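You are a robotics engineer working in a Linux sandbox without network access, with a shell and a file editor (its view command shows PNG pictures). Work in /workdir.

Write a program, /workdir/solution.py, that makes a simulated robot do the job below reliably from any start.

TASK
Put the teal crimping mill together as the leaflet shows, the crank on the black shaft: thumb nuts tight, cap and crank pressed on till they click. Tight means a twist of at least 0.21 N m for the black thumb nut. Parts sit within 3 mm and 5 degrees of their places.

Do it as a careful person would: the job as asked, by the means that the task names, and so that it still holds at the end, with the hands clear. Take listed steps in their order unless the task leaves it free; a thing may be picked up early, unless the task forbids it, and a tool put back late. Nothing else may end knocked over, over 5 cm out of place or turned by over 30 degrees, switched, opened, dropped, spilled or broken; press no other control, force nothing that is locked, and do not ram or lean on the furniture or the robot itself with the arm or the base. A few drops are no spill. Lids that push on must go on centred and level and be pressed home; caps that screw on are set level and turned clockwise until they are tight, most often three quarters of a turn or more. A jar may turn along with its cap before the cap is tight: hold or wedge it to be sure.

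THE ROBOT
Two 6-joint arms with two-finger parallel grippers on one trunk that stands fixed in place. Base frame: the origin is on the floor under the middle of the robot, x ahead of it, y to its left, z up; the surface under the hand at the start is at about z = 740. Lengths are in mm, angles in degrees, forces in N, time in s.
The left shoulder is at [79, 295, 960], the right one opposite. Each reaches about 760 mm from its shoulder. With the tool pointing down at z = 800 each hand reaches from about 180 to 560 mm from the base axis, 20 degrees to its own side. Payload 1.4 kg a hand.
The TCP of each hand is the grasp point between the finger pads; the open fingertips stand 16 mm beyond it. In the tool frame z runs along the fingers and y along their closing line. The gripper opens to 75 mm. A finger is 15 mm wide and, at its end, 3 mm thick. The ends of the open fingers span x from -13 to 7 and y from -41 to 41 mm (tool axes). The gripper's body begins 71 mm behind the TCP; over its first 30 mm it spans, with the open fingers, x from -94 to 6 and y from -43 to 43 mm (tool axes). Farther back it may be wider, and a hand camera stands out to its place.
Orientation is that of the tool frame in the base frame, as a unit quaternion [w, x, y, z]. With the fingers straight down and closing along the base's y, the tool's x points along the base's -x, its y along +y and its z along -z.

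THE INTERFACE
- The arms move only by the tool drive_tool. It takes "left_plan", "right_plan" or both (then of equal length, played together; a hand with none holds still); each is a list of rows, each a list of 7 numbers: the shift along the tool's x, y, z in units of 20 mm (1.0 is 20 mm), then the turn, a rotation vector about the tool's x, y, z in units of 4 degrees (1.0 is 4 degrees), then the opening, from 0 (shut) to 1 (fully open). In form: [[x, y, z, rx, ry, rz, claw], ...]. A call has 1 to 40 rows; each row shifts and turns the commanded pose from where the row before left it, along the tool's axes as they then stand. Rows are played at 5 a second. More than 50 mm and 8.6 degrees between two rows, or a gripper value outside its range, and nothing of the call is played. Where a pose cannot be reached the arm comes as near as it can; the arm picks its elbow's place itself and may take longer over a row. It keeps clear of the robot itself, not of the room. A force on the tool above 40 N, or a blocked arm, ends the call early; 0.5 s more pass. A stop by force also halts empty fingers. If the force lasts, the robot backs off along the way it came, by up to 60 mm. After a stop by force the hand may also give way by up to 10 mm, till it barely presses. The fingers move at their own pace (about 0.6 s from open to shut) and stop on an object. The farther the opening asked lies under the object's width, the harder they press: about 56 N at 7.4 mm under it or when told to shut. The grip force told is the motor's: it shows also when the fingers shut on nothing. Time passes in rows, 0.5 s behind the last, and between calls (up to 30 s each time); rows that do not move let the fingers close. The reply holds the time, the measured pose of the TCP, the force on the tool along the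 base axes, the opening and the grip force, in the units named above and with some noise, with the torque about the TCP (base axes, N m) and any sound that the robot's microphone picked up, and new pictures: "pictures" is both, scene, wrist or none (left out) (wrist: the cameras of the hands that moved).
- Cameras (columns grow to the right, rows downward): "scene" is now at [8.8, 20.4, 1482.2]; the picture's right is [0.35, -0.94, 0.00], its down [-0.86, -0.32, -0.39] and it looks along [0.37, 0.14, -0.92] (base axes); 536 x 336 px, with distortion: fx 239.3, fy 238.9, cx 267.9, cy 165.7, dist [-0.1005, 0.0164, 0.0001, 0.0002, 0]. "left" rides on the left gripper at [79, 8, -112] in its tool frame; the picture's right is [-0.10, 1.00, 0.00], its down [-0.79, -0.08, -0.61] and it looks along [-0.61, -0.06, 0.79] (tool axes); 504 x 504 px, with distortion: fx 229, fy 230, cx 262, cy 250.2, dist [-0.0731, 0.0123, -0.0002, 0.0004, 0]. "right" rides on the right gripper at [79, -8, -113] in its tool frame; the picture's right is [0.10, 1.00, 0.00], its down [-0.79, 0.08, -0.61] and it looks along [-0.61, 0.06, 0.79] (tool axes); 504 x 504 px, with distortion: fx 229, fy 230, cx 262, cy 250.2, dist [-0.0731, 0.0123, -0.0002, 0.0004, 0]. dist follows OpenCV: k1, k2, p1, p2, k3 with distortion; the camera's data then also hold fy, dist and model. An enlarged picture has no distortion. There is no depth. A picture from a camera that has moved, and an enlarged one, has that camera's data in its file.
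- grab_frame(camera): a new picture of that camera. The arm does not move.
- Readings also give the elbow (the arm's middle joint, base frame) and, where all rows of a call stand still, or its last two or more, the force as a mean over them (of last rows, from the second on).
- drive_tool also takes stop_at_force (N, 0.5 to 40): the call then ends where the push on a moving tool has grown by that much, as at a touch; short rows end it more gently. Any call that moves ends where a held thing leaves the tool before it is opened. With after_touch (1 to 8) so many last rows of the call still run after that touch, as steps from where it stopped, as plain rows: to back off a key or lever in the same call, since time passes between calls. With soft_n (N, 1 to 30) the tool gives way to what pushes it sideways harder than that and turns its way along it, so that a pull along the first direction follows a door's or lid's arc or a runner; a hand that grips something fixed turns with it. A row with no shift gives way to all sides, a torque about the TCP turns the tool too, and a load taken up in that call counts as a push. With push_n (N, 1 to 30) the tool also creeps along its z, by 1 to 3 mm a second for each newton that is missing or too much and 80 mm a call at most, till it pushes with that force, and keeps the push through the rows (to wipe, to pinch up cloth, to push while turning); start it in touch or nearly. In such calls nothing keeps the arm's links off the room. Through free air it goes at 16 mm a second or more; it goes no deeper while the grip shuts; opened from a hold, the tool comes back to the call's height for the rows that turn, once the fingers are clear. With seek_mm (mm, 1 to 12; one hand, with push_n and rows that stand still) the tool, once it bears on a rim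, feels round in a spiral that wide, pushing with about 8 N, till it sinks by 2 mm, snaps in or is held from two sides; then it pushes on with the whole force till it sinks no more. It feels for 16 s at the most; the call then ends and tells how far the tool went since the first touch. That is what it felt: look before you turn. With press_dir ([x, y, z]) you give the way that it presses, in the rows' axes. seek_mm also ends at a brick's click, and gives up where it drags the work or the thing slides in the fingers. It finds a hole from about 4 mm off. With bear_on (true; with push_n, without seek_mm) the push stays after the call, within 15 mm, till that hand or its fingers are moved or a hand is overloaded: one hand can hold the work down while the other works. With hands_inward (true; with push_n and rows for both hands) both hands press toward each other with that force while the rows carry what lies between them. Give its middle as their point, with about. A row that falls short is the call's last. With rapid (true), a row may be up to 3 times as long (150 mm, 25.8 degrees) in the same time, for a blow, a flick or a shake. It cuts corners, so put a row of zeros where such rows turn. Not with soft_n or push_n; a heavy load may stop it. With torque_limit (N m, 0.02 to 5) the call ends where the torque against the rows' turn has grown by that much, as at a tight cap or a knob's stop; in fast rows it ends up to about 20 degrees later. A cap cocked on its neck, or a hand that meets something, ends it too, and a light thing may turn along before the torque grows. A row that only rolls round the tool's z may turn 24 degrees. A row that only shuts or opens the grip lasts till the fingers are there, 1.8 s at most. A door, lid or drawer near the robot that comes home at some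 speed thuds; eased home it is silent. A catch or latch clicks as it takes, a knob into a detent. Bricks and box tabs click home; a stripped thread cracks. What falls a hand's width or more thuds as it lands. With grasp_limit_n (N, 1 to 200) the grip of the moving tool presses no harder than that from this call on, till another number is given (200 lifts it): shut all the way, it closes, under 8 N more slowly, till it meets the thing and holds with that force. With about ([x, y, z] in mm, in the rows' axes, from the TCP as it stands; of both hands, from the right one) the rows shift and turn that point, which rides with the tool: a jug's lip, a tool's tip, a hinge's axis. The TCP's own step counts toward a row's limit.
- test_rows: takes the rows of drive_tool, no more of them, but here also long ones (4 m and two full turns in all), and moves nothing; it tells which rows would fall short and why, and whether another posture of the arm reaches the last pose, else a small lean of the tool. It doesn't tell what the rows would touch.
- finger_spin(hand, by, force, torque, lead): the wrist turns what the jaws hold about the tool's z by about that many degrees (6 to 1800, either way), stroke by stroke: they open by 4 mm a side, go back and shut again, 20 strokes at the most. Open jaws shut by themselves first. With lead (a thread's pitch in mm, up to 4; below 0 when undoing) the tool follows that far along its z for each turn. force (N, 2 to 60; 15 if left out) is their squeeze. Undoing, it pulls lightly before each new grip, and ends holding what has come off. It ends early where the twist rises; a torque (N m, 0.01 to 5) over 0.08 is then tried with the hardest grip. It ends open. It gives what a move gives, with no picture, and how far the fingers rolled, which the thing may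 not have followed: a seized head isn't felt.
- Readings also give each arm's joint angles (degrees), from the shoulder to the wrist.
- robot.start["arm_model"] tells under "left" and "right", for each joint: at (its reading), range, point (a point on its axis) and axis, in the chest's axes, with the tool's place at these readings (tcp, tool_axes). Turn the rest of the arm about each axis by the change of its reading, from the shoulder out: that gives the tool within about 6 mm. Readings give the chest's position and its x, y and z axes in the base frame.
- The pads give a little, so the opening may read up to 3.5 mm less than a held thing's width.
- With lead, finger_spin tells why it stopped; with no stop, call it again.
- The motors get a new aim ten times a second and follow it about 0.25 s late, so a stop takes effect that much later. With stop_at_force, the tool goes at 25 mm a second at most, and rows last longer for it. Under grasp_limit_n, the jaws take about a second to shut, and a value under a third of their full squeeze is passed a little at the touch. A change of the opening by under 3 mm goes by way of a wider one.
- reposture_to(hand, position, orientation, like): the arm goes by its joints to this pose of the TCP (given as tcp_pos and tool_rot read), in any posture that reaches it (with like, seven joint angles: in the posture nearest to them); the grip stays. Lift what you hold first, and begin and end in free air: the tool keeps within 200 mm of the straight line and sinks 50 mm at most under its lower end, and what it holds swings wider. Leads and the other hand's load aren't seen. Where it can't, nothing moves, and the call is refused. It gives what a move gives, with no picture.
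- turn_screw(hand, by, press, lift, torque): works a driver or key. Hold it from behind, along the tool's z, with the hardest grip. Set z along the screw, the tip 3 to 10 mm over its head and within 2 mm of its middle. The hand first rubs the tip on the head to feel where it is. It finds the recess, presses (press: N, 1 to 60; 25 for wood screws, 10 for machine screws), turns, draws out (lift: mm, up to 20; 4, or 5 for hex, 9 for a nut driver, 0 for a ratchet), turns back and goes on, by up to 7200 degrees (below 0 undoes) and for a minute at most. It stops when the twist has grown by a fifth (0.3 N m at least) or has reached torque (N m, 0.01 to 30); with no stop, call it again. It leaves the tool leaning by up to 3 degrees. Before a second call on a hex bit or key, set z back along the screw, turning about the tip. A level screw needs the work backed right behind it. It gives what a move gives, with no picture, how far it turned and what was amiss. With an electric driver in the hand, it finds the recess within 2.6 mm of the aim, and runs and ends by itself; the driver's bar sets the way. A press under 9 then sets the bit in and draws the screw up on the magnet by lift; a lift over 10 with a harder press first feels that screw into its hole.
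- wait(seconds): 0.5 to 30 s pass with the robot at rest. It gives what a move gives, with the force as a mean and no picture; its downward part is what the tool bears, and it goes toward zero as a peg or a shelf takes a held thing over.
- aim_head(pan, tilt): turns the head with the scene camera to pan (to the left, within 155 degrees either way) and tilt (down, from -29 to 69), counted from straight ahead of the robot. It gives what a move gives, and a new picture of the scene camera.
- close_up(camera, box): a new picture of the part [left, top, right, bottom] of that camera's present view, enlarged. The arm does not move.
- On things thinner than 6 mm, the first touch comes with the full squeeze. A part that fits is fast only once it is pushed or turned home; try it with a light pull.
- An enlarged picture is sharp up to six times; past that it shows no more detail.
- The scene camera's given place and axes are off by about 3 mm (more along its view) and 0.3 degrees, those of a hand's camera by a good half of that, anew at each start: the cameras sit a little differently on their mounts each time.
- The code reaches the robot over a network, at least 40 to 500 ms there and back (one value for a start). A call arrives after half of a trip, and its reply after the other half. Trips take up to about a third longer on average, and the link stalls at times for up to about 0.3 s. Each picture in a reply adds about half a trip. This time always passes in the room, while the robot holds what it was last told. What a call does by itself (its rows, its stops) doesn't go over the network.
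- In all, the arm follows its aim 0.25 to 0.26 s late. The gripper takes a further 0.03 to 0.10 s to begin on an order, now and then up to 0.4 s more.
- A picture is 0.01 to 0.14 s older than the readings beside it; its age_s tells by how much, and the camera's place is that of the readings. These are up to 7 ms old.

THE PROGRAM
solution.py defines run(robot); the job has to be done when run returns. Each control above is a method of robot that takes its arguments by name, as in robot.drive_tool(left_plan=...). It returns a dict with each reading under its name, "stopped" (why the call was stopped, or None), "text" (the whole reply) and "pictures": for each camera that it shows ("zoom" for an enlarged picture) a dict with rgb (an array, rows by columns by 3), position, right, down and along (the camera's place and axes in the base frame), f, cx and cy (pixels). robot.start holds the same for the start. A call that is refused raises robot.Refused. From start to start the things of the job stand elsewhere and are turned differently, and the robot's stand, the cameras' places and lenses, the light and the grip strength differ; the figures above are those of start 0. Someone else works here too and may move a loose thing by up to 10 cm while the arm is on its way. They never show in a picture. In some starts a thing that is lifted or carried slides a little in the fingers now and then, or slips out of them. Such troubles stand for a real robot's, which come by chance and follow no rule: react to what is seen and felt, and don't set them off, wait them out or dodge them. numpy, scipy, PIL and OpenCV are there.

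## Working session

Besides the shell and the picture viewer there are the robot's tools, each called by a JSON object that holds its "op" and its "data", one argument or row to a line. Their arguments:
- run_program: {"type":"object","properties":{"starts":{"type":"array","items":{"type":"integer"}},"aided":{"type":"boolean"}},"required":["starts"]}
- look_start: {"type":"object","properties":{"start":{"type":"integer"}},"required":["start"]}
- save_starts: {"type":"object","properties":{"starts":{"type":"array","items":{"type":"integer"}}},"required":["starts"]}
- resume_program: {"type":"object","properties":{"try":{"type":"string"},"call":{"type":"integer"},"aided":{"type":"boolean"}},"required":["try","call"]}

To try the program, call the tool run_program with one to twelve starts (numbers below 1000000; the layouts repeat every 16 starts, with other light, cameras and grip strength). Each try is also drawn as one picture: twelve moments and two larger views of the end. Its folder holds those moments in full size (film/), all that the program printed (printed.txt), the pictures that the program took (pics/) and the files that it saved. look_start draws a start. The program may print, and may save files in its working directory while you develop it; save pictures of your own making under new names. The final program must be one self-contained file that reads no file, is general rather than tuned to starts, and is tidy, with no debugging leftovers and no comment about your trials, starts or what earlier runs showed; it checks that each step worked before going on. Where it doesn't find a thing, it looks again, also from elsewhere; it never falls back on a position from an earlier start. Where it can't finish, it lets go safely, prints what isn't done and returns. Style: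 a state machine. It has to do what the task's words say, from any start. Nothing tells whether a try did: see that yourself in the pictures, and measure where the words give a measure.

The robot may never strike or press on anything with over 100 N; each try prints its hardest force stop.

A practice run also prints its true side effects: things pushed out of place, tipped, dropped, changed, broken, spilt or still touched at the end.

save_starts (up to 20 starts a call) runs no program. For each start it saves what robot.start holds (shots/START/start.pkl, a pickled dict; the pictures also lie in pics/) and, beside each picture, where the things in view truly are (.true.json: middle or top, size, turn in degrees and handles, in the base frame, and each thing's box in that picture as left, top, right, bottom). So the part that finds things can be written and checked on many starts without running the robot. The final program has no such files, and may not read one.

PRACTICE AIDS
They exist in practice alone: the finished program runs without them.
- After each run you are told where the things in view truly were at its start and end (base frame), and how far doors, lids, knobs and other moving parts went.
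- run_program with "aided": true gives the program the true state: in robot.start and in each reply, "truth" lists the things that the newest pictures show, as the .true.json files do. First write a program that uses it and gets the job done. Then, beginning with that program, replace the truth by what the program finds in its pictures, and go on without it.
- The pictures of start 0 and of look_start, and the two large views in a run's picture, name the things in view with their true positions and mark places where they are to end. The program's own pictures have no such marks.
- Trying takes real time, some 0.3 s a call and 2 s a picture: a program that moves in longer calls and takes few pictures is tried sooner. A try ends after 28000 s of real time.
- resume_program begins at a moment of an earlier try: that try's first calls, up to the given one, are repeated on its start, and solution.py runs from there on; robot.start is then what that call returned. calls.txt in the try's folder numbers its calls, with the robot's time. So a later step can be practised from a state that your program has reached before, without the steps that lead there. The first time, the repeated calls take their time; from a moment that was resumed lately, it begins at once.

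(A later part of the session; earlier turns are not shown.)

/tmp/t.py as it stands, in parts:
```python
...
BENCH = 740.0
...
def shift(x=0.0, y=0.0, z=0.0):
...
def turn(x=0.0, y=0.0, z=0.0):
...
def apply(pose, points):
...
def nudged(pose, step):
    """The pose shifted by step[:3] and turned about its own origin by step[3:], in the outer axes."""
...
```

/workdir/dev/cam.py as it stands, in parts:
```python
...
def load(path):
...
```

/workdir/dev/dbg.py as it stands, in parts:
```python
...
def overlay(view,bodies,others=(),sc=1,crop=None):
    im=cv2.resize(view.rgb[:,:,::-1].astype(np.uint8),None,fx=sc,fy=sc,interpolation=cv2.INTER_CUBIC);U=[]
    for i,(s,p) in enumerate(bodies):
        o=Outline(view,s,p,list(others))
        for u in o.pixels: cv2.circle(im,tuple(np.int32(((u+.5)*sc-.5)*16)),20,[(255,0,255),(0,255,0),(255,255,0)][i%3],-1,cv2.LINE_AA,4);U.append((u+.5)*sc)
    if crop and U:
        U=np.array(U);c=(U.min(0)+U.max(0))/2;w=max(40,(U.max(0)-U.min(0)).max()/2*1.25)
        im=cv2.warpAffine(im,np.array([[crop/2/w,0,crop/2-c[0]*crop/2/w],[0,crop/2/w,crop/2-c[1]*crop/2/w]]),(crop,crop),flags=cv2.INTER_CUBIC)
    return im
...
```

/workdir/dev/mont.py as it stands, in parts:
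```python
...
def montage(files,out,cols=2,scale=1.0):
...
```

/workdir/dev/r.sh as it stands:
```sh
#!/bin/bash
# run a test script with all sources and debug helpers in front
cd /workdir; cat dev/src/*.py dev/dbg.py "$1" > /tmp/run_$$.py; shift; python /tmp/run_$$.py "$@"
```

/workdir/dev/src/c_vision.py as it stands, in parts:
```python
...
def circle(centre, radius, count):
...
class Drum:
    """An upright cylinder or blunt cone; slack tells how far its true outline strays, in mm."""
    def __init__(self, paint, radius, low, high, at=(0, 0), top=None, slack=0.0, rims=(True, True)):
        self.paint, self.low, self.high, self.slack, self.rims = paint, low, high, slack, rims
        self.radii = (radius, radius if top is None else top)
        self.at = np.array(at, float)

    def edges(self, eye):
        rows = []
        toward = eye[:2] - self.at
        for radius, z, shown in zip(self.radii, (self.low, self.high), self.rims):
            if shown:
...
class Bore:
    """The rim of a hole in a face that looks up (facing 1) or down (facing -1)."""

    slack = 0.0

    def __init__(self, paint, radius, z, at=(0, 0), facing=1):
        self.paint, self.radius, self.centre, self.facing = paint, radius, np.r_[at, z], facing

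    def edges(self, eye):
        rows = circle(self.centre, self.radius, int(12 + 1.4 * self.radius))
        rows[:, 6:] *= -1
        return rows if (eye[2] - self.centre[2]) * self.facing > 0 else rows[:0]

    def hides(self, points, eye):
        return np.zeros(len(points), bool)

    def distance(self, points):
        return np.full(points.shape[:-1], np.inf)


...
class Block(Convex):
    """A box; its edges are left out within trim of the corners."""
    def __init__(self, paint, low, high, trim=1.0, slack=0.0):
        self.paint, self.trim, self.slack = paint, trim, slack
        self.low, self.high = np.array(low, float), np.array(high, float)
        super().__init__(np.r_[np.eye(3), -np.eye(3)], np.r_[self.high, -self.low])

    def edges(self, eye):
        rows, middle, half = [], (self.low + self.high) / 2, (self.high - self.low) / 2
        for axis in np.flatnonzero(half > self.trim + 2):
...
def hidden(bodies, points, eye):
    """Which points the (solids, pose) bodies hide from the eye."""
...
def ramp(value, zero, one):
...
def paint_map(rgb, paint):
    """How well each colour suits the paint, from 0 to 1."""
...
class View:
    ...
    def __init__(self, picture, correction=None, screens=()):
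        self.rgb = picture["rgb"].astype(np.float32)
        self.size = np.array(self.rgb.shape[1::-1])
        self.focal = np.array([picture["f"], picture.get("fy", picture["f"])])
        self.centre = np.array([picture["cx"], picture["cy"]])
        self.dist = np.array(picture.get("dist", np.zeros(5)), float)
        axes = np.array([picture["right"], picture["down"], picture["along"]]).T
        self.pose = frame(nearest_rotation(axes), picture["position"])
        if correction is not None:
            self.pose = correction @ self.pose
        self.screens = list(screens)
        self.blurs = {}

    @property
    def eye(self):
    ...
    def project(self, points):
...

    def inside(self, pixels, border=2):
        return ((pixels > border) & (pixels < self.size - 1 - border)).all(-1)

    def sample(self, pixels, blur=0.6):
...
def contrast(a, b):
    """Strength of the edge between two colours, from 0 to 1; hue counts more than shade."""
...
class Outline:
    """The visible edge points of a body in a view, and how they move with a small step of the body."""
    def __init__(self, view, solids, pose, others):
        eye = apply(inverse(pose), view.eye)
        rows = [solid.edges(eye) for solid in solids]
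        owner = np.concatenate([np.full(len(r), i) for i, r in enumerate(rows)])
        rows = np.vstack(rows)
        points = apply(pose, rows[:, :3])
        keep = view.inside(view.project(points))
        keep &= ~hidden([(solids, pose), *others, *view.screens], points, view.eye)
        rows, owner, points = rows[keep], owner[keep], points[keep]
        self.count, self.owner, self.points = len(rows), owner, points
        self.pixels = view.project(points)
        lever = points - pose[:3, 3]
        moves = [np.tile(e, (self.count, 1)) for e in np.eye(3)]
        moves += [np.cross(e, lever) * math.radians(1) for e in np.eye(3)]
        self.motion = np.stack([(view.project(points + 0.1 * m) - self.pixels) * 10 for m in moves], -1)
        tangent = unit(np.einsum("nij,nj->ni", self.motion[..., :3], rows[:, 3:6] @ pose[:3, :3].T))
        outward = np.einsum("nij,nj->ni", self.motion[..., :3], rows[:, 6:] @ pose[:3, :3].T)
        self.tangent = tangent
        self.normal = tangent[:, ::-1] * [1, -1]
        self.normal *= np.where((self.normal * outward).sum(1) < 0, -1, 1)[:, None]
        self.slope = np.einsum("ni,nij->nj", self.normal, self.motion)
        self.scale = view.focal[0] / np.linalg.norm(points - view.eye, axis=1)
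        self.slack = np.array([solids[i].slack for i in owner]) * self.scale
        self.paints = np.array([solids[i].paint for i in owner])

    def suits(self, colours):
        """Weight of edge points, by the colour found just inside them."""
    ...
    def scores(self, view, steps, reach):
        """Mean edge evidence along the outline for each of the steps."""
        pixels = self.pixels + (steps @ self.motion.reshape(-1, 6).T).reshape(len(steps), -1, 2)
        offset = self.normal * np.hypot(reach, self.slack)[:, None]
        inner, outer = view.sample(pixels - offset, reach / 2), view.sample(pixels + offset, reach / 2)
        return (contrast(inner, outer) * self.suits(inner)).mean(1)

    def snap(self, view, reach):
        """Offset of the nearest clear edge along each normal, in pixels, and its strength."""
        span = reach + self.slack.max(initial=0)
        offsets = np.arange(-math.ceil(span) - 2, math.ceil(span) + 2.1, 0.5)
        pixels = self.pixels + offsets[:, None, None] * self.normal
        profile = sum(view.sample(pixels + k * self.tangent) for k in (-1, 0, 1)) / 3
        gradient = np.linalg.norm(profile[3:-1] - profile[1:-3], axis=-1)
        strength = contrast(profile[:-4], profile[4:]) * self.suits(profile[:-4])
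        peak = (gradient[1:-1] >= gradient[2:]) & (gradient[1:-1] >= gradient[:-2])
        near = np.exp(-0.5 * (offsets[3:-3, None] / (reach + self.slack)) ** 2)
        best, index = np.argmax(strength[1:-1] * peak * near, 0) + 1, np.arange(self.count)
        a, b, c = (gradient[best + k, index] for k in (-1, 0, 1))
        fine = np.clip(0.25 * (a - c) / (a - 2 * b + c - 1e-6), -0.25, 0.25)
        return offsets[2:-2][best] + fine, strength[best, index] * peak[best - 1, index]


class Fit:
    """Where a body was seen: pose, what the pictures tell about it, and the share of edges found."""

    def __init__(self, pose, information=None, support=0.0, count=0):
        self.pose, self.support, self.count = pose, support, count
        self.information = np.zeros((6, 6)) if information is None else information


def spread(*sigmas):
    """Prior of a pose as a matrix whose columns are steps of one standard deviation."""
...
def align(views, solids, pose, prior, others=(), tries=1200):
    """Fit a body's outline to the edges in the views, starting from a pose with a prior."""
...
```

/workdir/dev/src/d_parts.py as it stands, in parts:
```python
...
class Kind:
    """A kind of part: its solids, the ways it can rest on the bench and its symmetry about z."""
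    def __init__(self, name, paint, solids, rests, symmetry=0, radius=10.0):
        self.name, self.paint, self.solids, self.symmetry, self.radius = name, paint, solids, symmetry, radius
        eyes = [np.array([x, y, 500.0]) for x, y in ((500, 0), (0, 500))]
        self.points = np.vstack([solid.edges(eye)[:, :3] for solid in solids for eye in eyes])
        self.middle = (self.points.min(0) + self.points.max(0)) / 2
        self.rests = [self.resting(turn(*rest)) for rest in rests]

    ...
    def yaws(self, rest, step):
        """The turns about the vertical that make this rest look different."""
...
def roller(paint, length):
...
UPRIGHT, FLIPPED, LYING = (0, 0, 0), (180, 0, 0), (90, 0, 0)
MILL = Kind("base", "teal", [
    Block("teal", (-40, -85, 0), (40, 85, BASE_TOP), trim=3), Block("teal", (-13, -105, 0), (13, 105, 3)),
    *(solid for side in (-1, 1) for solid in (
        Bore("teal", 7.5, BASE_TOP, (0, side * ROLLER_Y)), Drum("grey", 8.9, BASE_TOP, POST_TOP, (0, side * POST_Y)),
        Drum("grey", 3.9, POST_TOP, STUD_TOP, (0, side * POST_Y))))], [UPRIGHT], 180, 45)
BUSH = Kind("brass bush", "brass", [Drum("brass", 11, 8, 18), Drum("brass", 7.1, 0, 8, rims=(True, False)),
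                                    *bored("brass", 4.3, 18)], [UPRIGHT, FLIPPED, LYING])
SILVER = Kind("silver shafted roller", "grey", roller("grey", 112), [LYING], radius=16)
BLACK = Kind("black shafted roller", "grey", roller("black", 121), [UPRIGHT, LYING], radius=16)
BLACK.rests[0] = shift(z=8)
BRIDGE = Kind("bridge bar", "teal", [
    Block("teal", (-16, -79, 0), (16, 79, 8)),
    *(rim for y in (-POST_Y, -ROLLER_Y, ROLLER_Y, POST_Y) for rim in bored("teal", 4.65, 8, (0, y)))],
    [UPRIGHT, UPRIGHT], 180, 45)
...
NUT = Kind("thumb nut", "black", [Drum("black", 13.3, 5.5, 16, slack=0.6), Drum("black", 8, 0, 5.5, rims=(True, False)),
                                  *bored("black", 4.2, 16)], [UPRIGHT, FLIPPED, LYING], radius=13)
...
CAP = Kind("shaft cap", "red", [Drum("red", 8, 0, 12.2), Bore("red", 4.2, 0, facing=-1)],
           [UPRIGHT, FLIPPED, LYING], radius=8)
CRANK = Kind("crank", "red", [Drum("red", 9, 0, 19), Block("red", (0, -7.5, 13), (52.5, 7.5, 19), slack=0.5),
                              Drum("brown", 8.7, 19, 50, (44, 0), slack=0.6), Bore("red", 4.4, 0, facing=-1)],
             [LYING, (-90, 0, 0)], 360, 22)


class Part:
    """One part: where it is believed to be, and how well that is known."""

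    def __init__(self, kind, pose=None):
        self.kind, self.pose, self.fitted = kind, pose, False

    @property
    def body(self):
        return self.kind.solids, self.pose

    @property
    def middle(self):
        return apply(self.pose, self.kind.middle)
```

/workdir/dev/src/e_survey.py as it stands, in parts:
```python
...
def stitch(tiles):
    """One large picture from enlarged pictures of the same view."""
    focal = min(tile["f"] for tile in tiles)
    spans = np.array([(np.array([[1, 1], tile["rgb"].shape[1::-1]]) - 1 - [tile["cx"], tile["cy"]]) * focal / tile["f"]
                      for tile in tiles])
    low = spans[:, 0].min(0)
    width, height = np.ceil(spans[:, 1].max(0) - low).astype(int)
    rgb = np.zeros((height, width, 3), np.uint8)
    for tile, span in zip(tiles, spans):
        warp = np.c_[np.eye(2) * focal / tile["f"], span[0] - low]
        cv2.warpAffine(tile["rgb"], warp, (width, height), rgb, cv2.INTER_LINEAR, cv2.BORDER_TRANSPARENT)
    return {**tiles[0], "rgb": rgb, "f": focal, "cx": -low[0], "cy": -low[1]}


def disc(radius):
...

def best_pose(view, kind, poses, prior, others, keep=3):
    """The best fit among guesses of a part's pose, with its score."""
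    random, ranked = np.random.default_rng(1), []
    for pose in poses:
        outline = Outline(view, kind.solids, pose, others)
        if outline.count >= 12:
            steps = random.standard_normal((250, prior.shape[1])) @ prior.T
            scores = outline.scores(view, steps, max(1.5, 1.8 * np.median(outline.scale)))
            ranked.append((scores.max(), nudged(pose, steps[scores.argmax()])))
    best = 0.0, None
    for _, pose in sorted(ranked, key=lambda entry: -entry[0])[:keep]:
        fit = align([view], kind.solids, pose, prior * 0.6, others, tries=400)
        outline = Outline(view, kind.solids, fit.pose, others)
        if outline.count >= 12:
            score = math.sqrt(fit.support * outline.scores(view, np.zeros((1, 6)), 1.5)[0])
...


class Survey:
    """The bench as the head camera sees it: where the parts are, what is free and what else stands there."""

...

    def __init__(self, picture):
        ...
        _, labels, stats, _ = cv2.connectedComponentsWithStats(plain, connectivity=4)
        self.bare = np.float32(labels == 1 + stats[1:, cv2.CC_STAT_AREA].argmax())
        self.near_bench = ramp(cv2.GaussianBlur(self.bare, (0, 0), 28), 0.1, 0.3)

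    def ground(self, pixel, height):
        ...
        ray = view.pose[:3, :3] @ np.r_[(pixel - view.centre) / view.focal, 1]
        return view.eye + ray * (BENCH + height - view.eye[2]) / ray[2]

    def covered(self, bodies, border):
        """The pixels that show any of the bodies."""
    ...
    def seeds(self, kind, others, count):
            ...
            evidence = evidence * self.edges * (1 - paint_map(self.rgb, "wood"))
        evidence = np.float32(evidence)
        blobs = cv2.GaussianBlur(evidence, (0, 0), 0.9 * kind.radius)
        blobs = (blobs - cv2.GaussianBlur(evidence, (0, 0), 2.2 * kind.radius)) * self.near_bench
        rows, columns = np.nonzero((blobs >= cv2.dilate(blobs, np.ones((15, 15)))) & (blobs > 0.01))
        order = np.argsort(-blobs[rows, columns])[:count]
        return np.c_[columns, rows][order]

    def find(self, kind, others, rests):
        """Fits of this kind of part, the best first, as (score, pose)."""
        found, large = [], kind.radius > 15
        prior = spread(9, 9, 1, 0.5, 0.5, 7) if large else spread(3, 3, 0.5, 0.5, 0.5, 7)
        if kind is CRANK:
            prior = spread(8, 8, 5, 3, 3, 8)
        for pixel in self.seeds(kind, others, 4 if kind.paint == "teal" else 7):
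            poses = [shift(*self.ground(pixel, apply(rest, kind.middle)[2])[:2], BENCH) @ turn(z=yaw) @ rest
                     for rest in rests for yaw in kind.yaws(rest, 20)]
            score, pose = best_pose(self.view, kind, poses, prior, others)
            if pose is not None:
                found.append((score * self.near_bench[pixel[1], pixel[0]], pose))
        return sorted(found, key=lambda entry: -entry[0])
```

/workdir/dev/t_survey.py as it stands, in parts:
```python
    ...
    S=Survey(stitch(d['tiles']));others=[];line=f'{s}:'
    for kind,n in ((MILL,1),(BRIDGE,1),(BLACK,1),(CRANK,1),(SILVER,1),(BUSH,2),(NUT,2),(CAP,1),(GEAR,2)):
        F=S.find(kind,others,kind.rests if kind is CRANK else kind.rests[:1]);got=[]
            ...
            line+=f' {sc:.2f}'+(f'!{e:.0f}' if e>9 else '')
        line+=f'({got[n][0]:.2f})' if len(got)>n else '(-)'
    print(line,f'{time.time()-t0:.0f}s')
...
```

View /tmp/m.png

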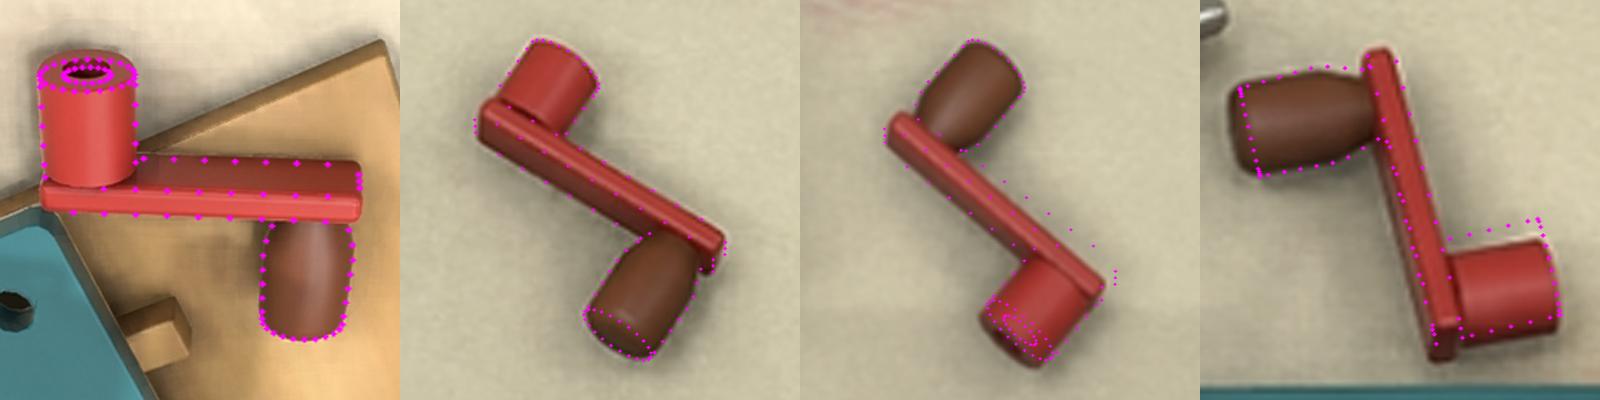

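```bash
cd /workdir; python - <<'EOF'
p='dev/src/c_vision.py';s=open(p).read()
s=s.replace('''        self.at = np.array(at, float)

    def edges(self, eye):
        rows = []''','''        self.at = np.array(at, float)
        levels = np.linspace(low, high, int(4 + (high - low) / 10))[1:-1]
        self.core = np.vstack([circle([*at, z], 0.7 * min(self.radii), 6)[:, :3] for z in levels])

    def edges(self, eye):
        rows = []''')
s=s.replace('''    slack = 0.0

    def __init__(self, paint, radius, z''','''    slack, core = 0.0, np.zeros((0, 3))

    def __init__(self, paint, radius, z''')
s=s.replace('''        super().__init__(np.r_[np.eye(3), -np.eye(3)], np.r_[self.high, -self.low])
''','''        super().__init__(np.r_[np.eye(3), -np.eye(3)], np.r_[self.high, -self.low])
        ticks = [np.linspace(a + 2, b - 2, int(1 + (b - a) / 12)) for a, b in zip(low[:2], high[:2])]
        self.core = np.array([(x, y, (low[2] + high[2]) / 2) for x in ticks[0] for y in ticks[1]])
''')
s=s.replace('''        self.screens = list(screens)
''','''        self.screens = list(screens)
        self.bare = np.zeros(self.rgb.shape[:2], np.float32)
''')
s=s.replace('''class Fit:''','''def filled(view, solids, pose, steps):
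    """For each small step of a body, how well the picture shows its paints where the body would be."""
    points = apply(pose, np.vstack([solid.core for solid in solids]))
    paints = np.concatenate([np.full(len(solid.core), solid.paint) for solid in solids])
    moved = points + steps[:, None, :3] + np.cross(np.radians(steps[:, None, 3:]), points - pose[:3, 3])
    pixels = view.project(moved).astype(np.float32)
    colours, weight = view.sample(pixels, 1.0), 1 - cv2.remap(view.bare, pixels, None, cv2.INTER_NEAREST)
    for paint in set(paints):
        weight[:, paints == paint] *= paint_map(colours[:, paints == paint], paint)
    shown = ~hidden(view.screens, points, view.eye)
    return (weight * shown).sum(1) / max(shown.sum(), 1)


class Fit:''')
open(p,'w').write(s)
p='dev/src/d_parts.py';s=open(p).read()
a=s.index('CRANK = ');b=s.index('class Part')
s=s[:a]+'''CRANK = Kind("crank", "red", [
    Drum("red", 9, 0, 18, rims=(True, False)), Block("red", (-8, -7.7, 18), (52, 7.7, 23), trim=2, slack=0.4),
    Drum("brown", 6.1, 23, 33, (44, 0), top=9, rims=(False, False), slack=0.3),
    Drum("brown", 9.1, 33, 48, (44, 0), top=8.3, rims=(False, True), slack=0.5), Bore("red", 4.3, 0, facing=-1)],
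    [LYING, (-90, 0, 0)], 360, 22)


'''+s[b:]
open(p,'w').write(s)
p='dev/src/e_survey.py';s=open(p).read()
a=s.index('def best_pose');b=s.index('class Survey')
s=s[:a]+'''def likeness(view, kind, fit, others):
    """How much the picture looks like this kind of part at the fitted pose, from 0 to 1."""
    outline, still = Outline(view, kind.solids, fit.pose, others), np.zeros((1, 6))
    if outline.count < 12:
        return 0.0
    edges = outline.scores(view, still, max(1.5, 0.5 * np.median(outline.scale)))[0]
    return math.sqrt(fit.support * edges) * (0.4 + 0.6 * filled(view, kind.solids, fit.pose, still)[0])


def best_fit(view, kind, poses, prior, others, keep=3):
    """The best fit among guesses of a part's pose, as (likeness, pose)."""
    random, ranked = np.random.default_rng(1), []
    for pose in poses:
        outline = Outline(view, kind.solids, pose, others)
        if outline.count >= 12:
            steps = random.standard_normal((300, prior.shape[1])) @ prior.T
            reach = max(1.5, (1 + kind.radius / 15) * np.median(outline.scale))
            scores = outline.scores(view, steps, reach) + 0.6 * filled(view, kind.solids, pose, steps)
            ranked.append((scores.max(), nudged(pose, steps[scores.argmax()])))
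    fits = [align([view], kind.solids, pose, prior * 0.5, others, tries=600)
            for _, pose in sorted(ranked, key=lambda entry: -entry[0])[:keep]]
    return max(((likeness(view, kind, fit, others), fit.pose) for fit in fits),
               key=lambda entry: entry[0], default=(0.0, None))


'''+s[b:]
s=s.replace('best_pose(','best_fit(')
s=s.replace("self.bare = np.float32(labels","self.bare = view.bare = np.float32(labels")
s=s.replace("""        for pixel in self.seeds(kind, others, 4 if kind.paint == "teal" else 7):""","""        for pixel in self.seeds(kind, others, 3 if kind.paint == "teal" else 6):""")
open(p,'w').write(s)
p='dev/dbg.py';s=open(p).read()
s=s.replace("view.rgb[:,:,::-1].astype","np.clip(view.rgb[:,:,::-1],0,255).astype")
open(p,'w').write(s)
p='dev/t_survey.py';s=open(p).read()
s=s.replace("e>9","e>13").replace("""line+=f'({got[n][0]:.2f})' if""","""line+=f'({got[n][0]:.2f}'+(f'@{got[n][1][0,3]:.0f},{got[n][1][1,3]:.0f})' if got[n][0]>.6*got[n-1][0] else ')') if""")
open(p,'w').write(s)
EOF
dev/r.sh dev/t_survey.py 0 1 2 3 4 5 & dev/r.sh dev/t_survey.py 6 7 8 9 10 11; wait
```

```text
0: base 0.63(0.20) brid 0.68(0.07) blac 0.54(0.23) cran 0.42(0.08) silv 0.53(0.21) bras 0.52 0.51(0.16) thum 0.81 0.78(0.65@711,-173) shaf 0.24(-) gear 0.65 0.64(0.33) 30s
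1: base 0.65(0.27) brid 0.70(0.06) blac 0.53(0.18) cran 0.46(0.09) silv 0.58(0.51@297,249) bras 0.57 0.45(0.18) thum 0.82 0.79(0.64@711,-173) shaf 0.32(-) gear 0.66 0.63(0.47@704,199) 27s
2: base 0.26(0.19@423,3) brid 0.66(0.14) blac 0.54(0.19) cran 0.62(0.08) silv 0.52!14(0.41@422,67) bras 0.67 0.65(0.19) thum 0.83 0.81(0.49@712,92) shaf 0.47(-) gear 0.68 0.67(0.44@463,83) 29s
3: base 0.63(0.19) brid 0.62!13(0.09) blac 0.57(0.19) cran 0.56!16(0.06) silv 0.63(0.23) bras 0.55 0.52(0.18) thum 0.81 0.76(0.36) shaf 0.40(-) gear 0.65 0.64(0.29) 32s
4: base 0.66(0.25) brid 0.68(0.11) blac 0.53(0.20) cran 0.62(0.09) silv 0.54(0.35@348,-121) bras 0.63 0.61(0.18) thum 0.84 0.82(0.58@711,-173) shaf 0.46(-) gear 0.68 0.64(0.26) 31s
5: base 0.53(0.21) brid 0.64(0.08) blac 0.54(0.18) cran 0.55(0.07) silv 0.52(0.27) bras 0.64 0.60(0.18) thum 0.82 0.79(0.57@711,-173) shaf 0.31(-) gear 0.71 0.67(0.37) 30s
6: base 0.61(0.08) brid 0.67(0.07) blac 0.55(0.23) cran 0.42(0.07) silv 0.55(0.43@287,126) bras 0.60 0.19!256(0.18@474,394) thum 0.82 0.77(0.36) shaf 0.31(-) gear 0.67 0.67(0.26) 31s
7: base 0.58(0.08) brid 0.60(0.06) blac 0.58(0.19) cran 0.36(0.07) silv 0.56(0.45@429,582) bras 0.41 0.30(0.17) thum 0.82 0.73(0.45@710,172) shaf 0.23(-) gear 0.65 0.65(0.46@372,583) 25s
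8: base 0.65(0.26) brid 0.67(0.07) blac 0.54(0.16) cran 0.55(0.07) silv 0.53(0.33@706,346) bras 0.52 0.42(0.16) thum 0.82 0.81(0.54@710,-172) shaf 0.31(-) gear 0.67 0.64(0.39@714,277) 29s
9: base 0.60(0.08) brid 0.62(0.06) blac 0.56(0.23) cran 0.61(0.07) silv 0.62(0.26) bras 0.64 0.53(0.20) thum 0.81 0.79(0.27) shaf 0.38(-) gear 0.67 0.66(0.22) 32s
10: base 0.67(0.20) brid 0.70(0.11) blac 0.57(0.18) cran 0.65!16(0.07) silv 0.61(0.41@761,513) bras 0.73 0.59(0.19) thum 0.81 0.78(0.46) shaf 0.45(-) gear 0.64 0.62(0.51@714,-297) 32s
11: base 0.57(0.23) brid 0.58(0.05) blac 0.59(0.18) cran 0.53(-) silv 0.55(0.41@353,-70) bras 0.55 0.44(0.16) thum 0.81 0.77(0.58@711,-172) shaf 0.22(-) gear 0.66 0.65(0.29) 32s
```

```bash
cd /workdir; cat runs/006_start1/pics/005_scene.json | cut -c1-60; echo; python - <<'EOF'
p='dev/src/e_survey.py';s=open(p).read()
s=s.replace('''    low = spans[:, 0].min(0)
    width, height = np.ceil(spans[:, 1].max(0) - low).astype(int)''','''    low = spans[:, 0].min(0) + 14
    width, height = (spans[:, 1].max(0) - 14 - low).astype(int)''')
s=s.replace('''        blobs = (blobs - cv2.GaussianBlur(evidence, (0, 0), 2.2 * kind.radius)) * self.near_bench
''','''        blobs -= cv2.GaussianBlur(evidence, (0, 0), 2.2 * kind.radius)
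''')
s=s.replace("order = np.argsort(-blobs[rows, columns])[:count]","order = np.argsort(-(blobs * self.near_bench)[rows, columns])[:count]")
s=s.replace("found.append((score * self.near_bench[pixel[1], pixel[0]], pose))","found.append((score * (1 if kind.radius > 40 else self.near_bench[pixel[1], pixel[0]]), pose))")
open(p,'w').write(s)
EOF
cat > dev/t2.py <<'EOF'
names={'brass bush':BUSH,'red shaft cap':CAP,'red crank':CRANK}
out={}
for s in (0,1,6,7,10,11):
    d=pickle.load(open(f'runs/009_start{s}/survey.pkl','rb'));S=Survey(stitch(d['tiles']))
    for kind in (BUSH,CAP,CRANK):
        T=[np.array(t['centre']) for t in d['truth'] if names.get(t['name']) is kind]
        for sc,p in S.find(kind,[],kind.rests[:2 if kind is CRANK else 1]):
            if min(np.linalg.norm(apply(p,kind.middle)-t) for t in T)<17:
                for so in kind.solids[:3]:
                    if len(so.core): out.setdefault((kind.name,so.paint),[]).append(np.median(S.view.sample(S.view.project(apply(p,so.core))[None],1)[0],0).astype(int).tolist())
for k,v in out.items(): print(k,v[:14])
EOF
dev/r.sh dev/t2.py
```

```text
{"position": [35.4, 0.1, 1509.2], "right": [0.0008, -1.0, 0.

('brass bush', 'brass') [[139, 103, 30], [139, 103, 30], [208, 164, 54], [200, 158, 55], [123, 92, 26], [129, 96, 26], [128, 97, 29], [130, 97, 29], [147, 111, 32], [131, 98, 32], [180, 167, 81], [203, 163, 53], [144, 109, 34], [137, 104, 34]]
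('shaft cap', 'red') [[151, 59, 51], [148, 57, 48], [149, 59, 50], [165, 65, 57], [162, 59, 51], [154, 59, 51]]
('crank', 'red') [[162, 64, 58], [164, 62, 55], [148, 53, 45], [147, 59, 52], [147, 53, 43], [150, 59, 50], [160, 54, 46], [160, 68, 59], [153, 52, 43], [135, 57, 48], [154, 56, 47], [126, 60, 46]]
('crank', 'brown') [[102, 64, 49], [103, 60, 46], [109, 60, 47], [113, 68, 51], [98, 58, 37], [101, 61, 39]]
```

```bash
cd /workdir; python - <<'EOF'
p='dev/src/c_vision.py';s=open(p).read()
s=s.replace('''        self.bare = np.zeros(self.rgb.shape[:2], np.float32)
''','''        self.bare = np.zeros(self.rgb.shape[:2], np.float32)
        self.masked = np.zeros(self.rgb.shape[:2], bool)
''')
s=s.replace('''    def inside(self, pixels, border=2):
        return ((pixels > border) & (pixels < self.size - 1 - border)).all(-1)
''','''    def shows(self, points, bodies=()):
        """Which points lie in the picture with nothing known in front of them."""
        pixels = self.project(points)
        inside = np.clip(pixels, 2, self.size - 3)
        column, row = inside.astype(int).T
        return (inside == pixels).all(1) & ~self.masked[row, column] & ~hidden([*bodies, *self.screens], points, self.eye)
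''')
s=s.replace('''        keep = view.inside(view.project(points))
        keep &= ~hidden([(solids, pose), *others, *view.screens], points, view.eye)
''','''        keep = view.shows(points, [(solids, pose), *others])
''')
s=s.replace('''        return (contrast(inner, outer) * self.suits(inner)).mean(1)''','''        deeper = view.sample(pixels - offset - 1.5 * self.normal, reach / 2)
        return (contrast(inner, outer) * self.suits(deeper)).mean(1)''')
s=s.replace('''        strength = contrast(profile[:-4], profile[4:]) * self.suits(profile[:-4])''','''        strength = contrast(profile[:-4], profile[4:]) * self.suits(view.sample(pixels[:-4] - 1.5 * self.normal))''')
s=s.replace("shown = ~hidden(view.screens, points, view.eye)","shown = view.shows(points)")
open(p,'w').write(s)
p='dev/src/e_survey.py';s=open(p).read()
s=s.replace('''        self.near_bench =''','''        dark = cv2.morphologyEx(np.uint8(shade < 0.55) * (labels == 0), cv2.MORPH_OPEN, np.ones((9, 201)))
        view.masked = cv2.dilate(dark, disc(2)) > 0
        self.near_bench =''')
s=s.replace("evidence = np.float32(evidence)","evidence = np.float32(evidence * ~self.view.masked)")
s=s.replace("    if outline.count < 12:\n        return 0.0","    if outline.count < 25:\n        return 0.0")
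open(p,'w').write(s)
EOF
dev/r.sh dev/t_survey.py 0 1 2 3 4 5 & dev/r.sh dev/t_survey.py 6 7 8 9 10 11; wait
```

```text
0: base 0.16(0.12@309,-141) brid 0.74(0.13) blac 0.28!409(0.18@274,75) cran 0.58(0.09) silv 0.54(0.31) bras 0.78 0.68(0.18) thum 0.81 0.78(0.13) shaf 0.55(0.00) gear 0.64 0.54!132(0.48@415,118) 36s
1: base 0.72(0.07) brid 0.80(0.44) blac 0.56(0.18) cran 0.57(0.14) silv 0.58(0.33) bras 0.79 0.76(0.19) thum 0.82 0.79(0.04) shaf 0.62(0.00) gear 0.66 0.63(0.49@696,241) 37s
2: base 0.67(0.11) brid 0.77(0.17) blac 0.55(0.28) cran 0.73(0.07) silv 0.52!14(0.36@515,570) bras 0.84 0.80(0.20) thum 0.83 0.80(0.17) shaf 0.63(0.00) gear 0.67 0.67(0.42@526,613) 31s
3: base 0.68(0.08) brid 0.74(0.30) blac 0.57(0.18) cran 0.75!14(0.07) silv 0.63(0.21) bras 0.81 0.75(0.18) thum 0.81 0.76(0.08) shaf 0.57(0.00) gear 0.65 0.64(0.29) 30s
4: base 0.70(0.10) brid 0.79(0.18) blac 0.56(0.29) cran 0.69(0.14) silv 0.54(0.45@342,-103) bras 0.84 0.81(0.21) thum 0.84 0.82(0.12) shaf 0.70(0.00) gear 0.68 0.64(0.39@407,573) 29s
5: base 0.58(0.08) brid 0.69(0.35) blac 0.57(0.20) cran 0.72(0.10) silv 0.52(0.49@747,605) bras 0.78 0.76(0.20) thum 0.82 0.80(0.17) shaf 0.51(0.00) gear 0.71 0.67(0.34) 29s
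6: base 0.69(0.14) brid 0.74(0.28) blac 0.57(0.22) cran 0.54(0.08) silv 0.55(0.51@287,126) bras 0.81 0.81(0.21) thum 0.82 0.78(0.07) shaf 0.67(0.00) gear 0.67 0.67(0.32) 35s
7: base 0.12(0.11@602,-84) brid 0.70(0.20) blac 0.59(0.19) cran 0.53(0.05) silv 0.57(0.33) bras 0.72 0.41(0.18) thum 0.82 0.73(0.11) shaf 0.47(0.00) gear 0.65 0.65(0.60@406,583) 38s
8: base 0.71(0.08) brid 0.79(0.08) blac 0.55(0.19) cran 0.65(0.07) silv 0.54(0.47@479,579) bras 0.78 0.73(0.21) thum 0.82 0.81(0.08) shaf 0.58(0.00) gear 0.68 0.64(0.48@407,581) 34s
9: base 0.17(0.13@607,-6) brid 0.72(0.18) blac 0.58(0.13) cran 0.72(0.10) silv 0.62(0.36) bras 0.85 0.81(0.22) thum 0.81 0.77(0.18) shaf 0.69(0.00) gear 0.66 0.66(0.50@375,36) 30s
10: base 0.72(0.09) brid 0.81(0.02) blac 0.54(0.18) cran 0.77(0.06) silv 0.60(0.41@670,-68) bras 0.84 0.81(0.21) thum 0.81 0.79(0.12) shaf 0.58(0.00) gear 0.64 0.62(0.49@695,-35) 29s
11: base 0.63(0.11) brid 0.69(0.25) blac 0.60(0.35) cran 0.76(0.00) silv 0.55(0.44@357,-71) bras 0.82 0.75(0.17) thum 0.81 0.77(0.06) shaf 0.61(0.00) gear 0.66 0.65(0.32) 27s
```

```bash
cd /workdir; python - <<'EOF'
p='dev/src/e_survey.py';s=open(p).read()
s=s.replace('''        dark = cv2.morphologyEx(np.uint8(shade < 0.55) * (labels == 0), cv2.MORPH_OPEN, np.ones((9, 201)))
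        view.masked = cv2.dilate(dark, disc(2)) > 0
''','''        dark = np.uint8((shade < 0.6) & (labels == 0) & (paint_map(rgb, "teal") < 0.9))
        _, bands = cv2.connectedComponents(cv2.morphologyEx(dark, cv2.MORPH_OPEN, np.ones((9, 201))))
        view.masked = cv2.dilate(np.uint8(np.isin(bands, bands[-1]) & (bands > 0)), disc(2)) > 0
''')
s=s.replace('''                found.append((score * (1 if kind.radius > 40 else self.near_bench[pixel[1], pixel[0]]), pose))''','''                found.append((score * self.stands_free(kind, pose, others), pose))''')
s=s.replace('''    def find(self''','''    def stands_free(self, kind, pose, others):
        """Loose parts lie on the open bench; a match in the midst of other things counts for less."""
        if kind in (MILL, BRIDGE, BLACK):
            return 1.0
        ring = self.covered([(kind.solids, pose)], 22) & ~self.covered([(kind.solids, pose), *others], 9)
        ring &= ~self.view.masked
        return 0.5 + 0.5 * ramp(self.bare[ring].sum() / (1 + ring.sum()), 0.25, 0.7)

    def find(self''')
open(p,'w').write(s)
EOF
dev/r.sh dev/t_survey.py 0 1 2 3 4 5 & dev/r.sh dev/t_survey.py 6 7 8 9 10 11; wait
```

```text
6: base 0.14(0.12@655,-203) brid 0.75(0.26) blac 0.57(0.22) cran 0.54(0.14) silv 0.50!16(0.27) bras 0.81 0.81(0.17) thum 0.82 0.78(0.14) shaf 0.67(0.12) gear 0.67 0.67(0.45@375,40) 30s
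7: base 0.12(0.11@602,-84) brid 0.70(0.20) blac 0.59(0.19) cran 0.53(0.19) silv 0.57(0.28) bras 0.72 0.41(0.15) thum 0.81 0.73(0.09) shaf 0.47(0.14) gear 0.65 0.65(0.60@406,583) 27s
8: base 0.14(0.08) brid 0.79(0.16) blac 0.21!326(0.19@399,567) cran 0.65(0.09) silv 0.54(0.47@479,579) bras 0.78 0.73(0.19) thum 0.82 0.81(0.13) shaf 0.58(0.12) gear 0.67 0.64(0.47@407,581) 26s
9: base 0.17(0.13@607,-6) brid 0.74(0.18) blac 0.58(0.14) cran 0.69(0.18) silv 0.62(0.36) bras 0.85 0.81(0.18) thum 0.81 0.77(0.16) shaf 0.69(0.20) gear 0.66 0.66(0.45@375,36) 25s
10: base 0.72(0.10) brid 0.81(0.02) blac 0.54(0.18) cran 0.77(0.14) silv 0.60(0.35) bras 0.84 0.81(0.15) thum 0.81 0.79(0.18) shaf 0.58(0.19) gear 0.64 0.62(0.49@695,-35) 26s
11: base 0.60(0.11) brid 0.69(0.25) blac 0.60(0.17) cran 0.76(0.15) silv 0.55(0.40@353,-70) bras 0.82 0.75(0.18) thum 0.81 0.77(0.06) shaf 0.61(0.03) gear 0.66 0.65(0.27) 27s
0: base 0.16(0.13@308,-142) brid 0.75(0.13) blac 0.28!409(0.18@380,-26) cran 0.35(0.16) silv 0.54(0.22) bras 0.78 0.68(0.16) thum 0.81 0.78(0.13) shaf 0.55(0.09) gear 0.64 0.34!177(0.34@425,-23) 31s
1: base 0.71(0.08) brid 0.80(0.44) blac 0.56(0.16) cran 0.57(0.12) silv 0.58(0.25) bras 0.79 0.76(0.15) thum 0.82 0.79(0.16) shaf 0.62(0.17) gear 0.66 0.63(0.49@696,241) 27s
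2: base 0.12(0.11@470,599) brid 0.77(0.19) blac 0.20!271(0.19@469,-83) cran 0.73(0.16) silv 0.52!14(0.33@422,67) bras 0.84 0.80(0.17) thum 0.83 0.13!263(0.12@431,58) shaf 0.63(0.14) gear 0.67 0.67(0.40) 30s
3: base 0.09(0.08@675,-95) brid 0.39!195(0.29@694,-74) blac 0.22!196(0.14@430,-137) cran 0.75!14(0.12) silv 0.62(0.28) bras 0.81 0.75(0.15) thum 0.81 0.76(0.14) shaf 0.57(0.14) gear 0.65 0.64(0.50@427,30) 26s
4: base 0.18(0.10) brid 0.78(0.19) blac 0.18!245(0.18@388,55) cran 0.69(0.11) silv 0.27!420(0.25@509,-50) bras 0.84 0.81(0.20) thum 0.84 0.82(0.14) shaf 0.70(0.03) gear 0.66 0.64(0.44@424,81) 26s
5: base 0.08(0.05@677,-108) brid 0.26!235(0.24@686,-135) blac 0.57(0.22) cran 0.72(0.14) silv 0.52(0.44@747,605) bras 0.78 0.76(0.15) thum 0.82 0.80(0.18) shaf 0.51(0.19) gear 0.69 0.67(0.51@474,-8) 24s
```

```bash
cd /workdir; cat > dev/t2.py <<'EOF'
ims=[]
for s in (3,7):
    d=pickle.load(open(f'runs/009_start{s}/survey.pkl','rb'));S=Survey(stitch(d['tiles']))
    im=np.clip(S.view.rgb[:,:,::-1],0,255).astype(np.uint8);im[S.view.masked,2]=200;im[S.bare>0]//=2
    for u in S.seeds(MILL,[],3): cv2.circle(im,tuple(map(int,u)),6,(255,0,255),-1)
    ims.append(im)
montage(ims,'/tmp/m.png',2,.55)
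EOF
dev/r.sh dev/t2.py
```

```text
(no output)
```

View /tmp/m.png

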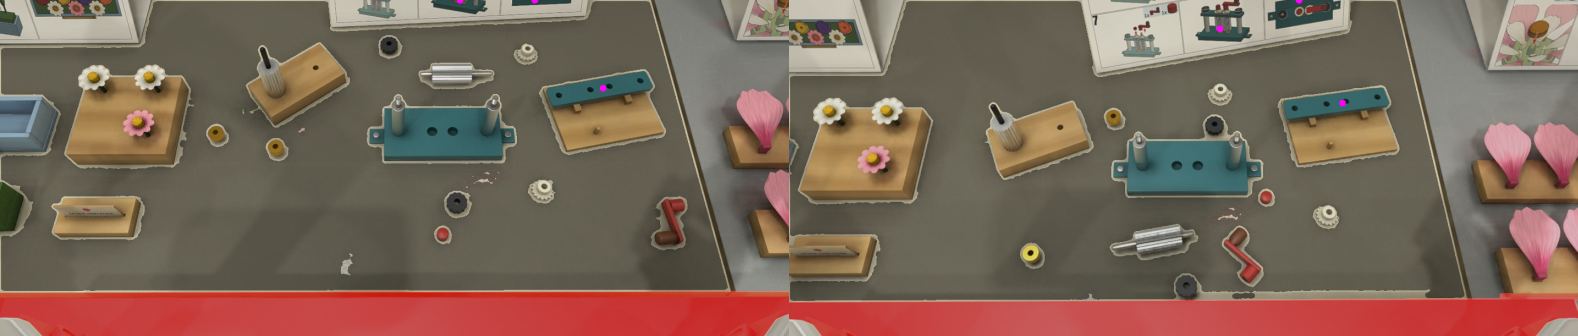

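```bash
cd /workdir; python - <<'EOF'
p='dev/src/e_survey.py';s=open(p).read()
s=s.replace('''        self.near_bench = ramp(cv2.GaussianBlur(self.bare, (0, 0), 28), 0.1, 0.3)
''','''        self.inland = cv2.distanceTransform(np.uint8(1 - self.bare), cv2.DIST_L2, 3)
''')
s=s.replace('''        order = np.argsort(-(blobs * self.near_bench)[rows, columns])[:count]''','''        order = np.argsort(-(blobs / (1 + (self.inland / (15 + 1.5 * kind.radius)) ** 4))[rows, columns])[:count]''')
s=s.replace('''        return 0.5 + 0.5 * ramp(self.bare[ring].sum() / (1 + ring.sum()), 0.25, 0.7)
''','''        inside = self.rgb[self.covered([(kind.solids, pose)], 1)]
        gaudy = paint_map(inside, "brass").sum() / (1 + len(inside)) if kind.paint == "grey" else 0
        return (0.6 + 0.4 * ramp(self.bare[ring].sum() / (1 + ring.sum()), 0.25, 0.7)) * ramp(gaudy, 0.15, 0.02)
''')
open(p,'w').write(s)
EOF
dev/r.sh dev/t_survey.py 0 1 2 3 4 5 & dev/r.sh dev/t_survey.py 6 7 8 9 10 11; wait
```

```text
6: base 0.63(0.12) brid 0.74(0.28) blac 0.57(0.22) cran 0.54(0.17) silv 0.55(0.50@287,126) bras 0.81 0.81(0.18) thum 0.82 0.78(0.14) shaf 0.67(0.25) gear 0.67 0.67(0.32) 26s
7: base 0.60(0.12) brid 0.69(0.25) blac 0.59(0.15) cran 0.53(0.12) silv 0.56(0.32) bras 0.72 0.41(0.16) thum 0.82 0.73(0.32) shaf 0.47(0.17) gear 0.65 0.65(0.60@406,583) 30s
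8: base 0.71(0.17) brid 0.79(0.16) blac 0.55(0.19) cran 0.65(0.07) silv 0.54(0.47@479,579) bras 0.78 0.73(0.35) thum 0.82 0.81(0.18) shaf 0.58(0.14) gear 0.68 0.64(0.47@407,581) 35s
9: base 0.65(0.10) brid 0.75(0.24) blac 0.58(0.13) cran 0.72(0.21) silv 0.61(0.36) bras 0.85 0.81(0.18) thum 0.81 0.77(0.17) shaf 0.69(0.24) gear 0.66 0.66(0.23) 32s
10: base 0.72(0.10) brid 0.81(0.02) blac 0.54(0.18) cran 0.77(0.17) silv 0.60(0.33) bras 0.84 0.81(0.16) thum 0.81 0.79(0.21) shaf 0.58(0.23) gear 0.64 0.62(0.49@695,-35) 36s
11: base 0.60(0.11) brid 0.69(0.25) blac 0.60(0.17) cran 0.76(0.18) silv 0.55(0.40@353,-70) bras 0.82 0.75(0.14) thum 0.81 0.77(0.17) shaf 0.61(0.20) gear 0.66 0.65(0.28) 40s
0: base 0.67(0.16) brid 0.75(0.21) blac 0.57(0.28) cran 0.39(0.18) silv 0.53(0.20) bras 0.78 0.68(0.19) thum 0.81 0.78(0.27) shaf 0.55(0.20) gear 0.65 0.64(0.28) 27s
1: base 0.71(0.08) brid 0.80(0.44) blac 0.22!337(0.16@278,78) cran 0.57(0.13) silv 0.60(0.26) bras 0.79 0.76(0.16) thum 0.82 0.79(0.19) shaf 0.62(0.20) gear 0.66 0.63(0.49@696,241) 36s
2: base 0.72(0.12) brid 0.77(0.17) blac 0.55(0.28) cran 0.73(0.21) silv 0.52!14(0.32@515,570) bras 0.84 0.80(0.18) thum 0.83 0.80(0.15) shaf 0.63(0.20) gear 0.67 0.67(0.31) 33s
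3: base 0.68(0.09) brid 0.74(0.30) blac 0.57(0.18) cran 0.75!14(0.15) silv 0.63(0.23) bras 0.81 0.75(0.15) thum 0.81 0.76(0.07) shaf 0.57(0.17) gear 0.65 0.64(0.23) 31s
4: base 0.71(0.18) brid 0.79(0.20) blac 0.56(0.19) cran 0.69(0.13) silv 0.54(0.30) bras 0.84 0.81(0.19) thum 0.84 0.82(0.16) shaf 0.70(0.15) gear 0.68 0.64(0.36) 35s
5: base 0.57(0.08) brid 0.69(0.35) blac 0.57(0.20) cran 0.72(0.13) silv 0.52(0.45@747,605) bras 0.78 0.76(0.16) thum 0.82 0.80(0.22) shaf 0.51(0.22) gear 0.71 0.67(0.26) 42s
```

```bash
cd /workdir; python - <<'EOF'
p='dev/src/e_survey.py';s=open(p).read()
s=s.replace('''        if kind in (MILL, BRIDGE, BLACK):
            return 1.0
''','''        whole = 0.3 + 0.7 * self.view.shows(apply(pose, kind.points)).mean()
        if kind in (MILL, BRIDGE, BLACK):
            return whole
''')
s=s.replace('''        return (0.6 + 0.4 * ramp(self.bare[ring].sum() / (1 + ring.sum()), 0.25, 0.7)) * ramp(gaudy, 0.15, 0.02)
''','''        free = 0.6 + 0.4 * ramp(self.bare[ring].sum() / (1 + ring.sum()), 0.25, 0.7)
        return whole * free * ramp(gaudy, 0.15, 0.02)
''')
s=s.replace('''            poses = [shift(*self.ground(pixel, apply(rest, kind.middle)[2])[:2], BENCH) @ turn(z=yaw) @ rest
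                     for rest in rests for yaw in kind.yaws(rest, 20)]
''','''            poses = [shift(z=BENCH) @ turn(z=yaw) @ rest for rest in rests for yaw in kind.yaws(rest, 20)]
            marks = [apply(pose, kind.mark) for pose in poses]
            poses = [shift(*(self.ground(pixel, mark[2]) - mark)) @ pose for pose, mark in zip(poses, marks)]
''')
s=s.replace("(BENCH + height - view.eye[2])","(height - view.eye[2])")
s=s.replace("prior = spread(9, 9, 1, 0.5, 0.5, 7) if large else spread(3, 3, 0.5, 0.5, 0.5, 7)","prior = spread(9, 9, 2, 0.5, 0.5, 7) if large else spread(3.5, 3.5, 1, 0.5, 0.5, 7)")
open(p,'w').write(s)
p='dev/src/d_parts.py';s=open(p).read()
s=s.replace("self.middle = (self","self.middle = self.mark = (self")
s=s.replace('''BLACK = Kind("black shafted roller", "grey", roller("black", 121), [UPRIGHT, LYING], radius=16)
BLACK.rests[0] = shift(z=8)''','''BLACK = Kind("black shafted roller", "black", roller("black", 121), [UPRIGHT, LYING], radius=9)
BLACK.rests[0], BLACK.mark = shift(z=8), np.array([0, 0, 100.0])''')
open(p,'w').write(s)
p='dev/t_survey.py';s=open(p).read()
s=s.replace("(BLACK,1),(CRANK,1),(SILVER,1),(BUSH,2),(NUT,2),(CAP,1)","(NUT,2),(BLACK,1),(CRANK,1),(BUSH,2),(CAP,1),(SILVER,1)")
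open(p,'w').write(s)
EOF
dev/r.sh dev/t_survey.py 0 1 2 3 4 5 & dev/r.sh dev/t_survey.py 6 7 8 9 10 11; wait
```

```text
6: base 0.64(0.08) brid 0.74(0.14) thum 0.81 0.78(0.14) blac 0.58(0.09) cran 0.54(0.12) bras 0.78 0.49(0.16) shaf 0.67(0.27) silv 0.55(0.46@287,126) gear 0.67 0.66(0.15) 37s
7: base 0.64(0.09) brid 0.70(0.13) thum 0.82 0.72(0.13) blac 0.58(0.10) cran 0.53(0.12) bras 0.76 0.41(0.12) shaf 0.46(0.19) silv 0.56(0.25) gear 0.65 0.63(0.28) 38s
8: base 0.71(0.12) brid 0.79(0.11) thum 0.83 0.82(0.14) blac 0.54(0.14) cran 0.65(0.07) bras 0.80 0.78(0.18) shaf 0.58(0.15) silv 0.53(0.32) gear 0.68 0.65(0.23) 36s
9: base 0.66(0.09) brid 0.75(0.14) thum 0.81 0.77(0.14) blac 0.57(0.10) cran 0.72(0.12) bras 0.85 0.81(0.16) shaf 0.70(0.25) silv 0.62(0.23) gear 0.68 0.65(0.17) 41s
10: base 0.72(0.09) brid 0.81(0.01) thum 0.81 0.78(0.15) blac 0.57(0.07) cran 0.77(0.13) bras 0.84 0.82(0.16) shaf 0.57(0.22) silv 0.61(0.24) gear 0.63 0.62(0.23) 36s
11: base 0.63(0.11) brid 0.70(0.11) thum 0.81 0.76(0.13) blac 0.60(0.09) cran 0.76(0.14) bras 0.80 0.73(0.13) shaf 0.61(0.22) silv 0.55(0.39@353,-70) gear 0.66 0.64(0.25) 37s
0: base 0.68(0.14) brid 0.76(0.11) thum 0.81 0.78(0.13) blac 0.54(0.18) cran 0.39(0.10) bras 0.79 0.69(0.16) shaf 0.55(0.20) silv 0.48(0.21) gear 0.65 0.64(0.29) 38s
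1: base 0.70(0.08) brid 0.80(0.20) thum 0.82 0.79(0.13) blac 0.50(0.20) cran 0.57(0.13) bras 0.80 0.74(0.17) shaf 0.62(0.22) silv 0.58(0.32) gear 0.66 0.63(0.24) 39s
2: base 0.73(0.10) brid 0.77(0.16) thum 0.83 0.81(0.15) blac 0.57(0.13) cran 0.73(0.14) bras 0.85 0.80(0.18) shaf 0.63(0.20) silv 0.52!14(0.19) gear 0.66 0.66(0.31) 40s
3: base 0.68(0.09) brid 0.75(0.14) thum 0.81 0.76(0.13) blac 0.58(0.06) cran 0.75!14(0.12) bras 0.79 0.74(0.14) shaf 0.57(0.19) silv 0.61(0.20) gear 0.65 0.62(0.20) 41s
4: base 0.71(0.12) brid 0.79(0.12) thum 0.83 0.82(0.17) blac 0.57(0.08) cran 0.69(0.13) bras 0.83 0.79(0.17) shaf 0.68(0.16) silv 0.54(0.33@480,569) gear 0.68 0.64(0.24) 36s
5: base 0.65(0.08) brid 0.71(0.16) thum 0.80 0.79(0.14) blac 0.59(0.10) cran 0.72(0.13) bras 0.77 0.77(0.15) shaf 0.55(0.22) silv 0.53(0.47@325,75) gear 0.71 0.69(0.17) 36s
```

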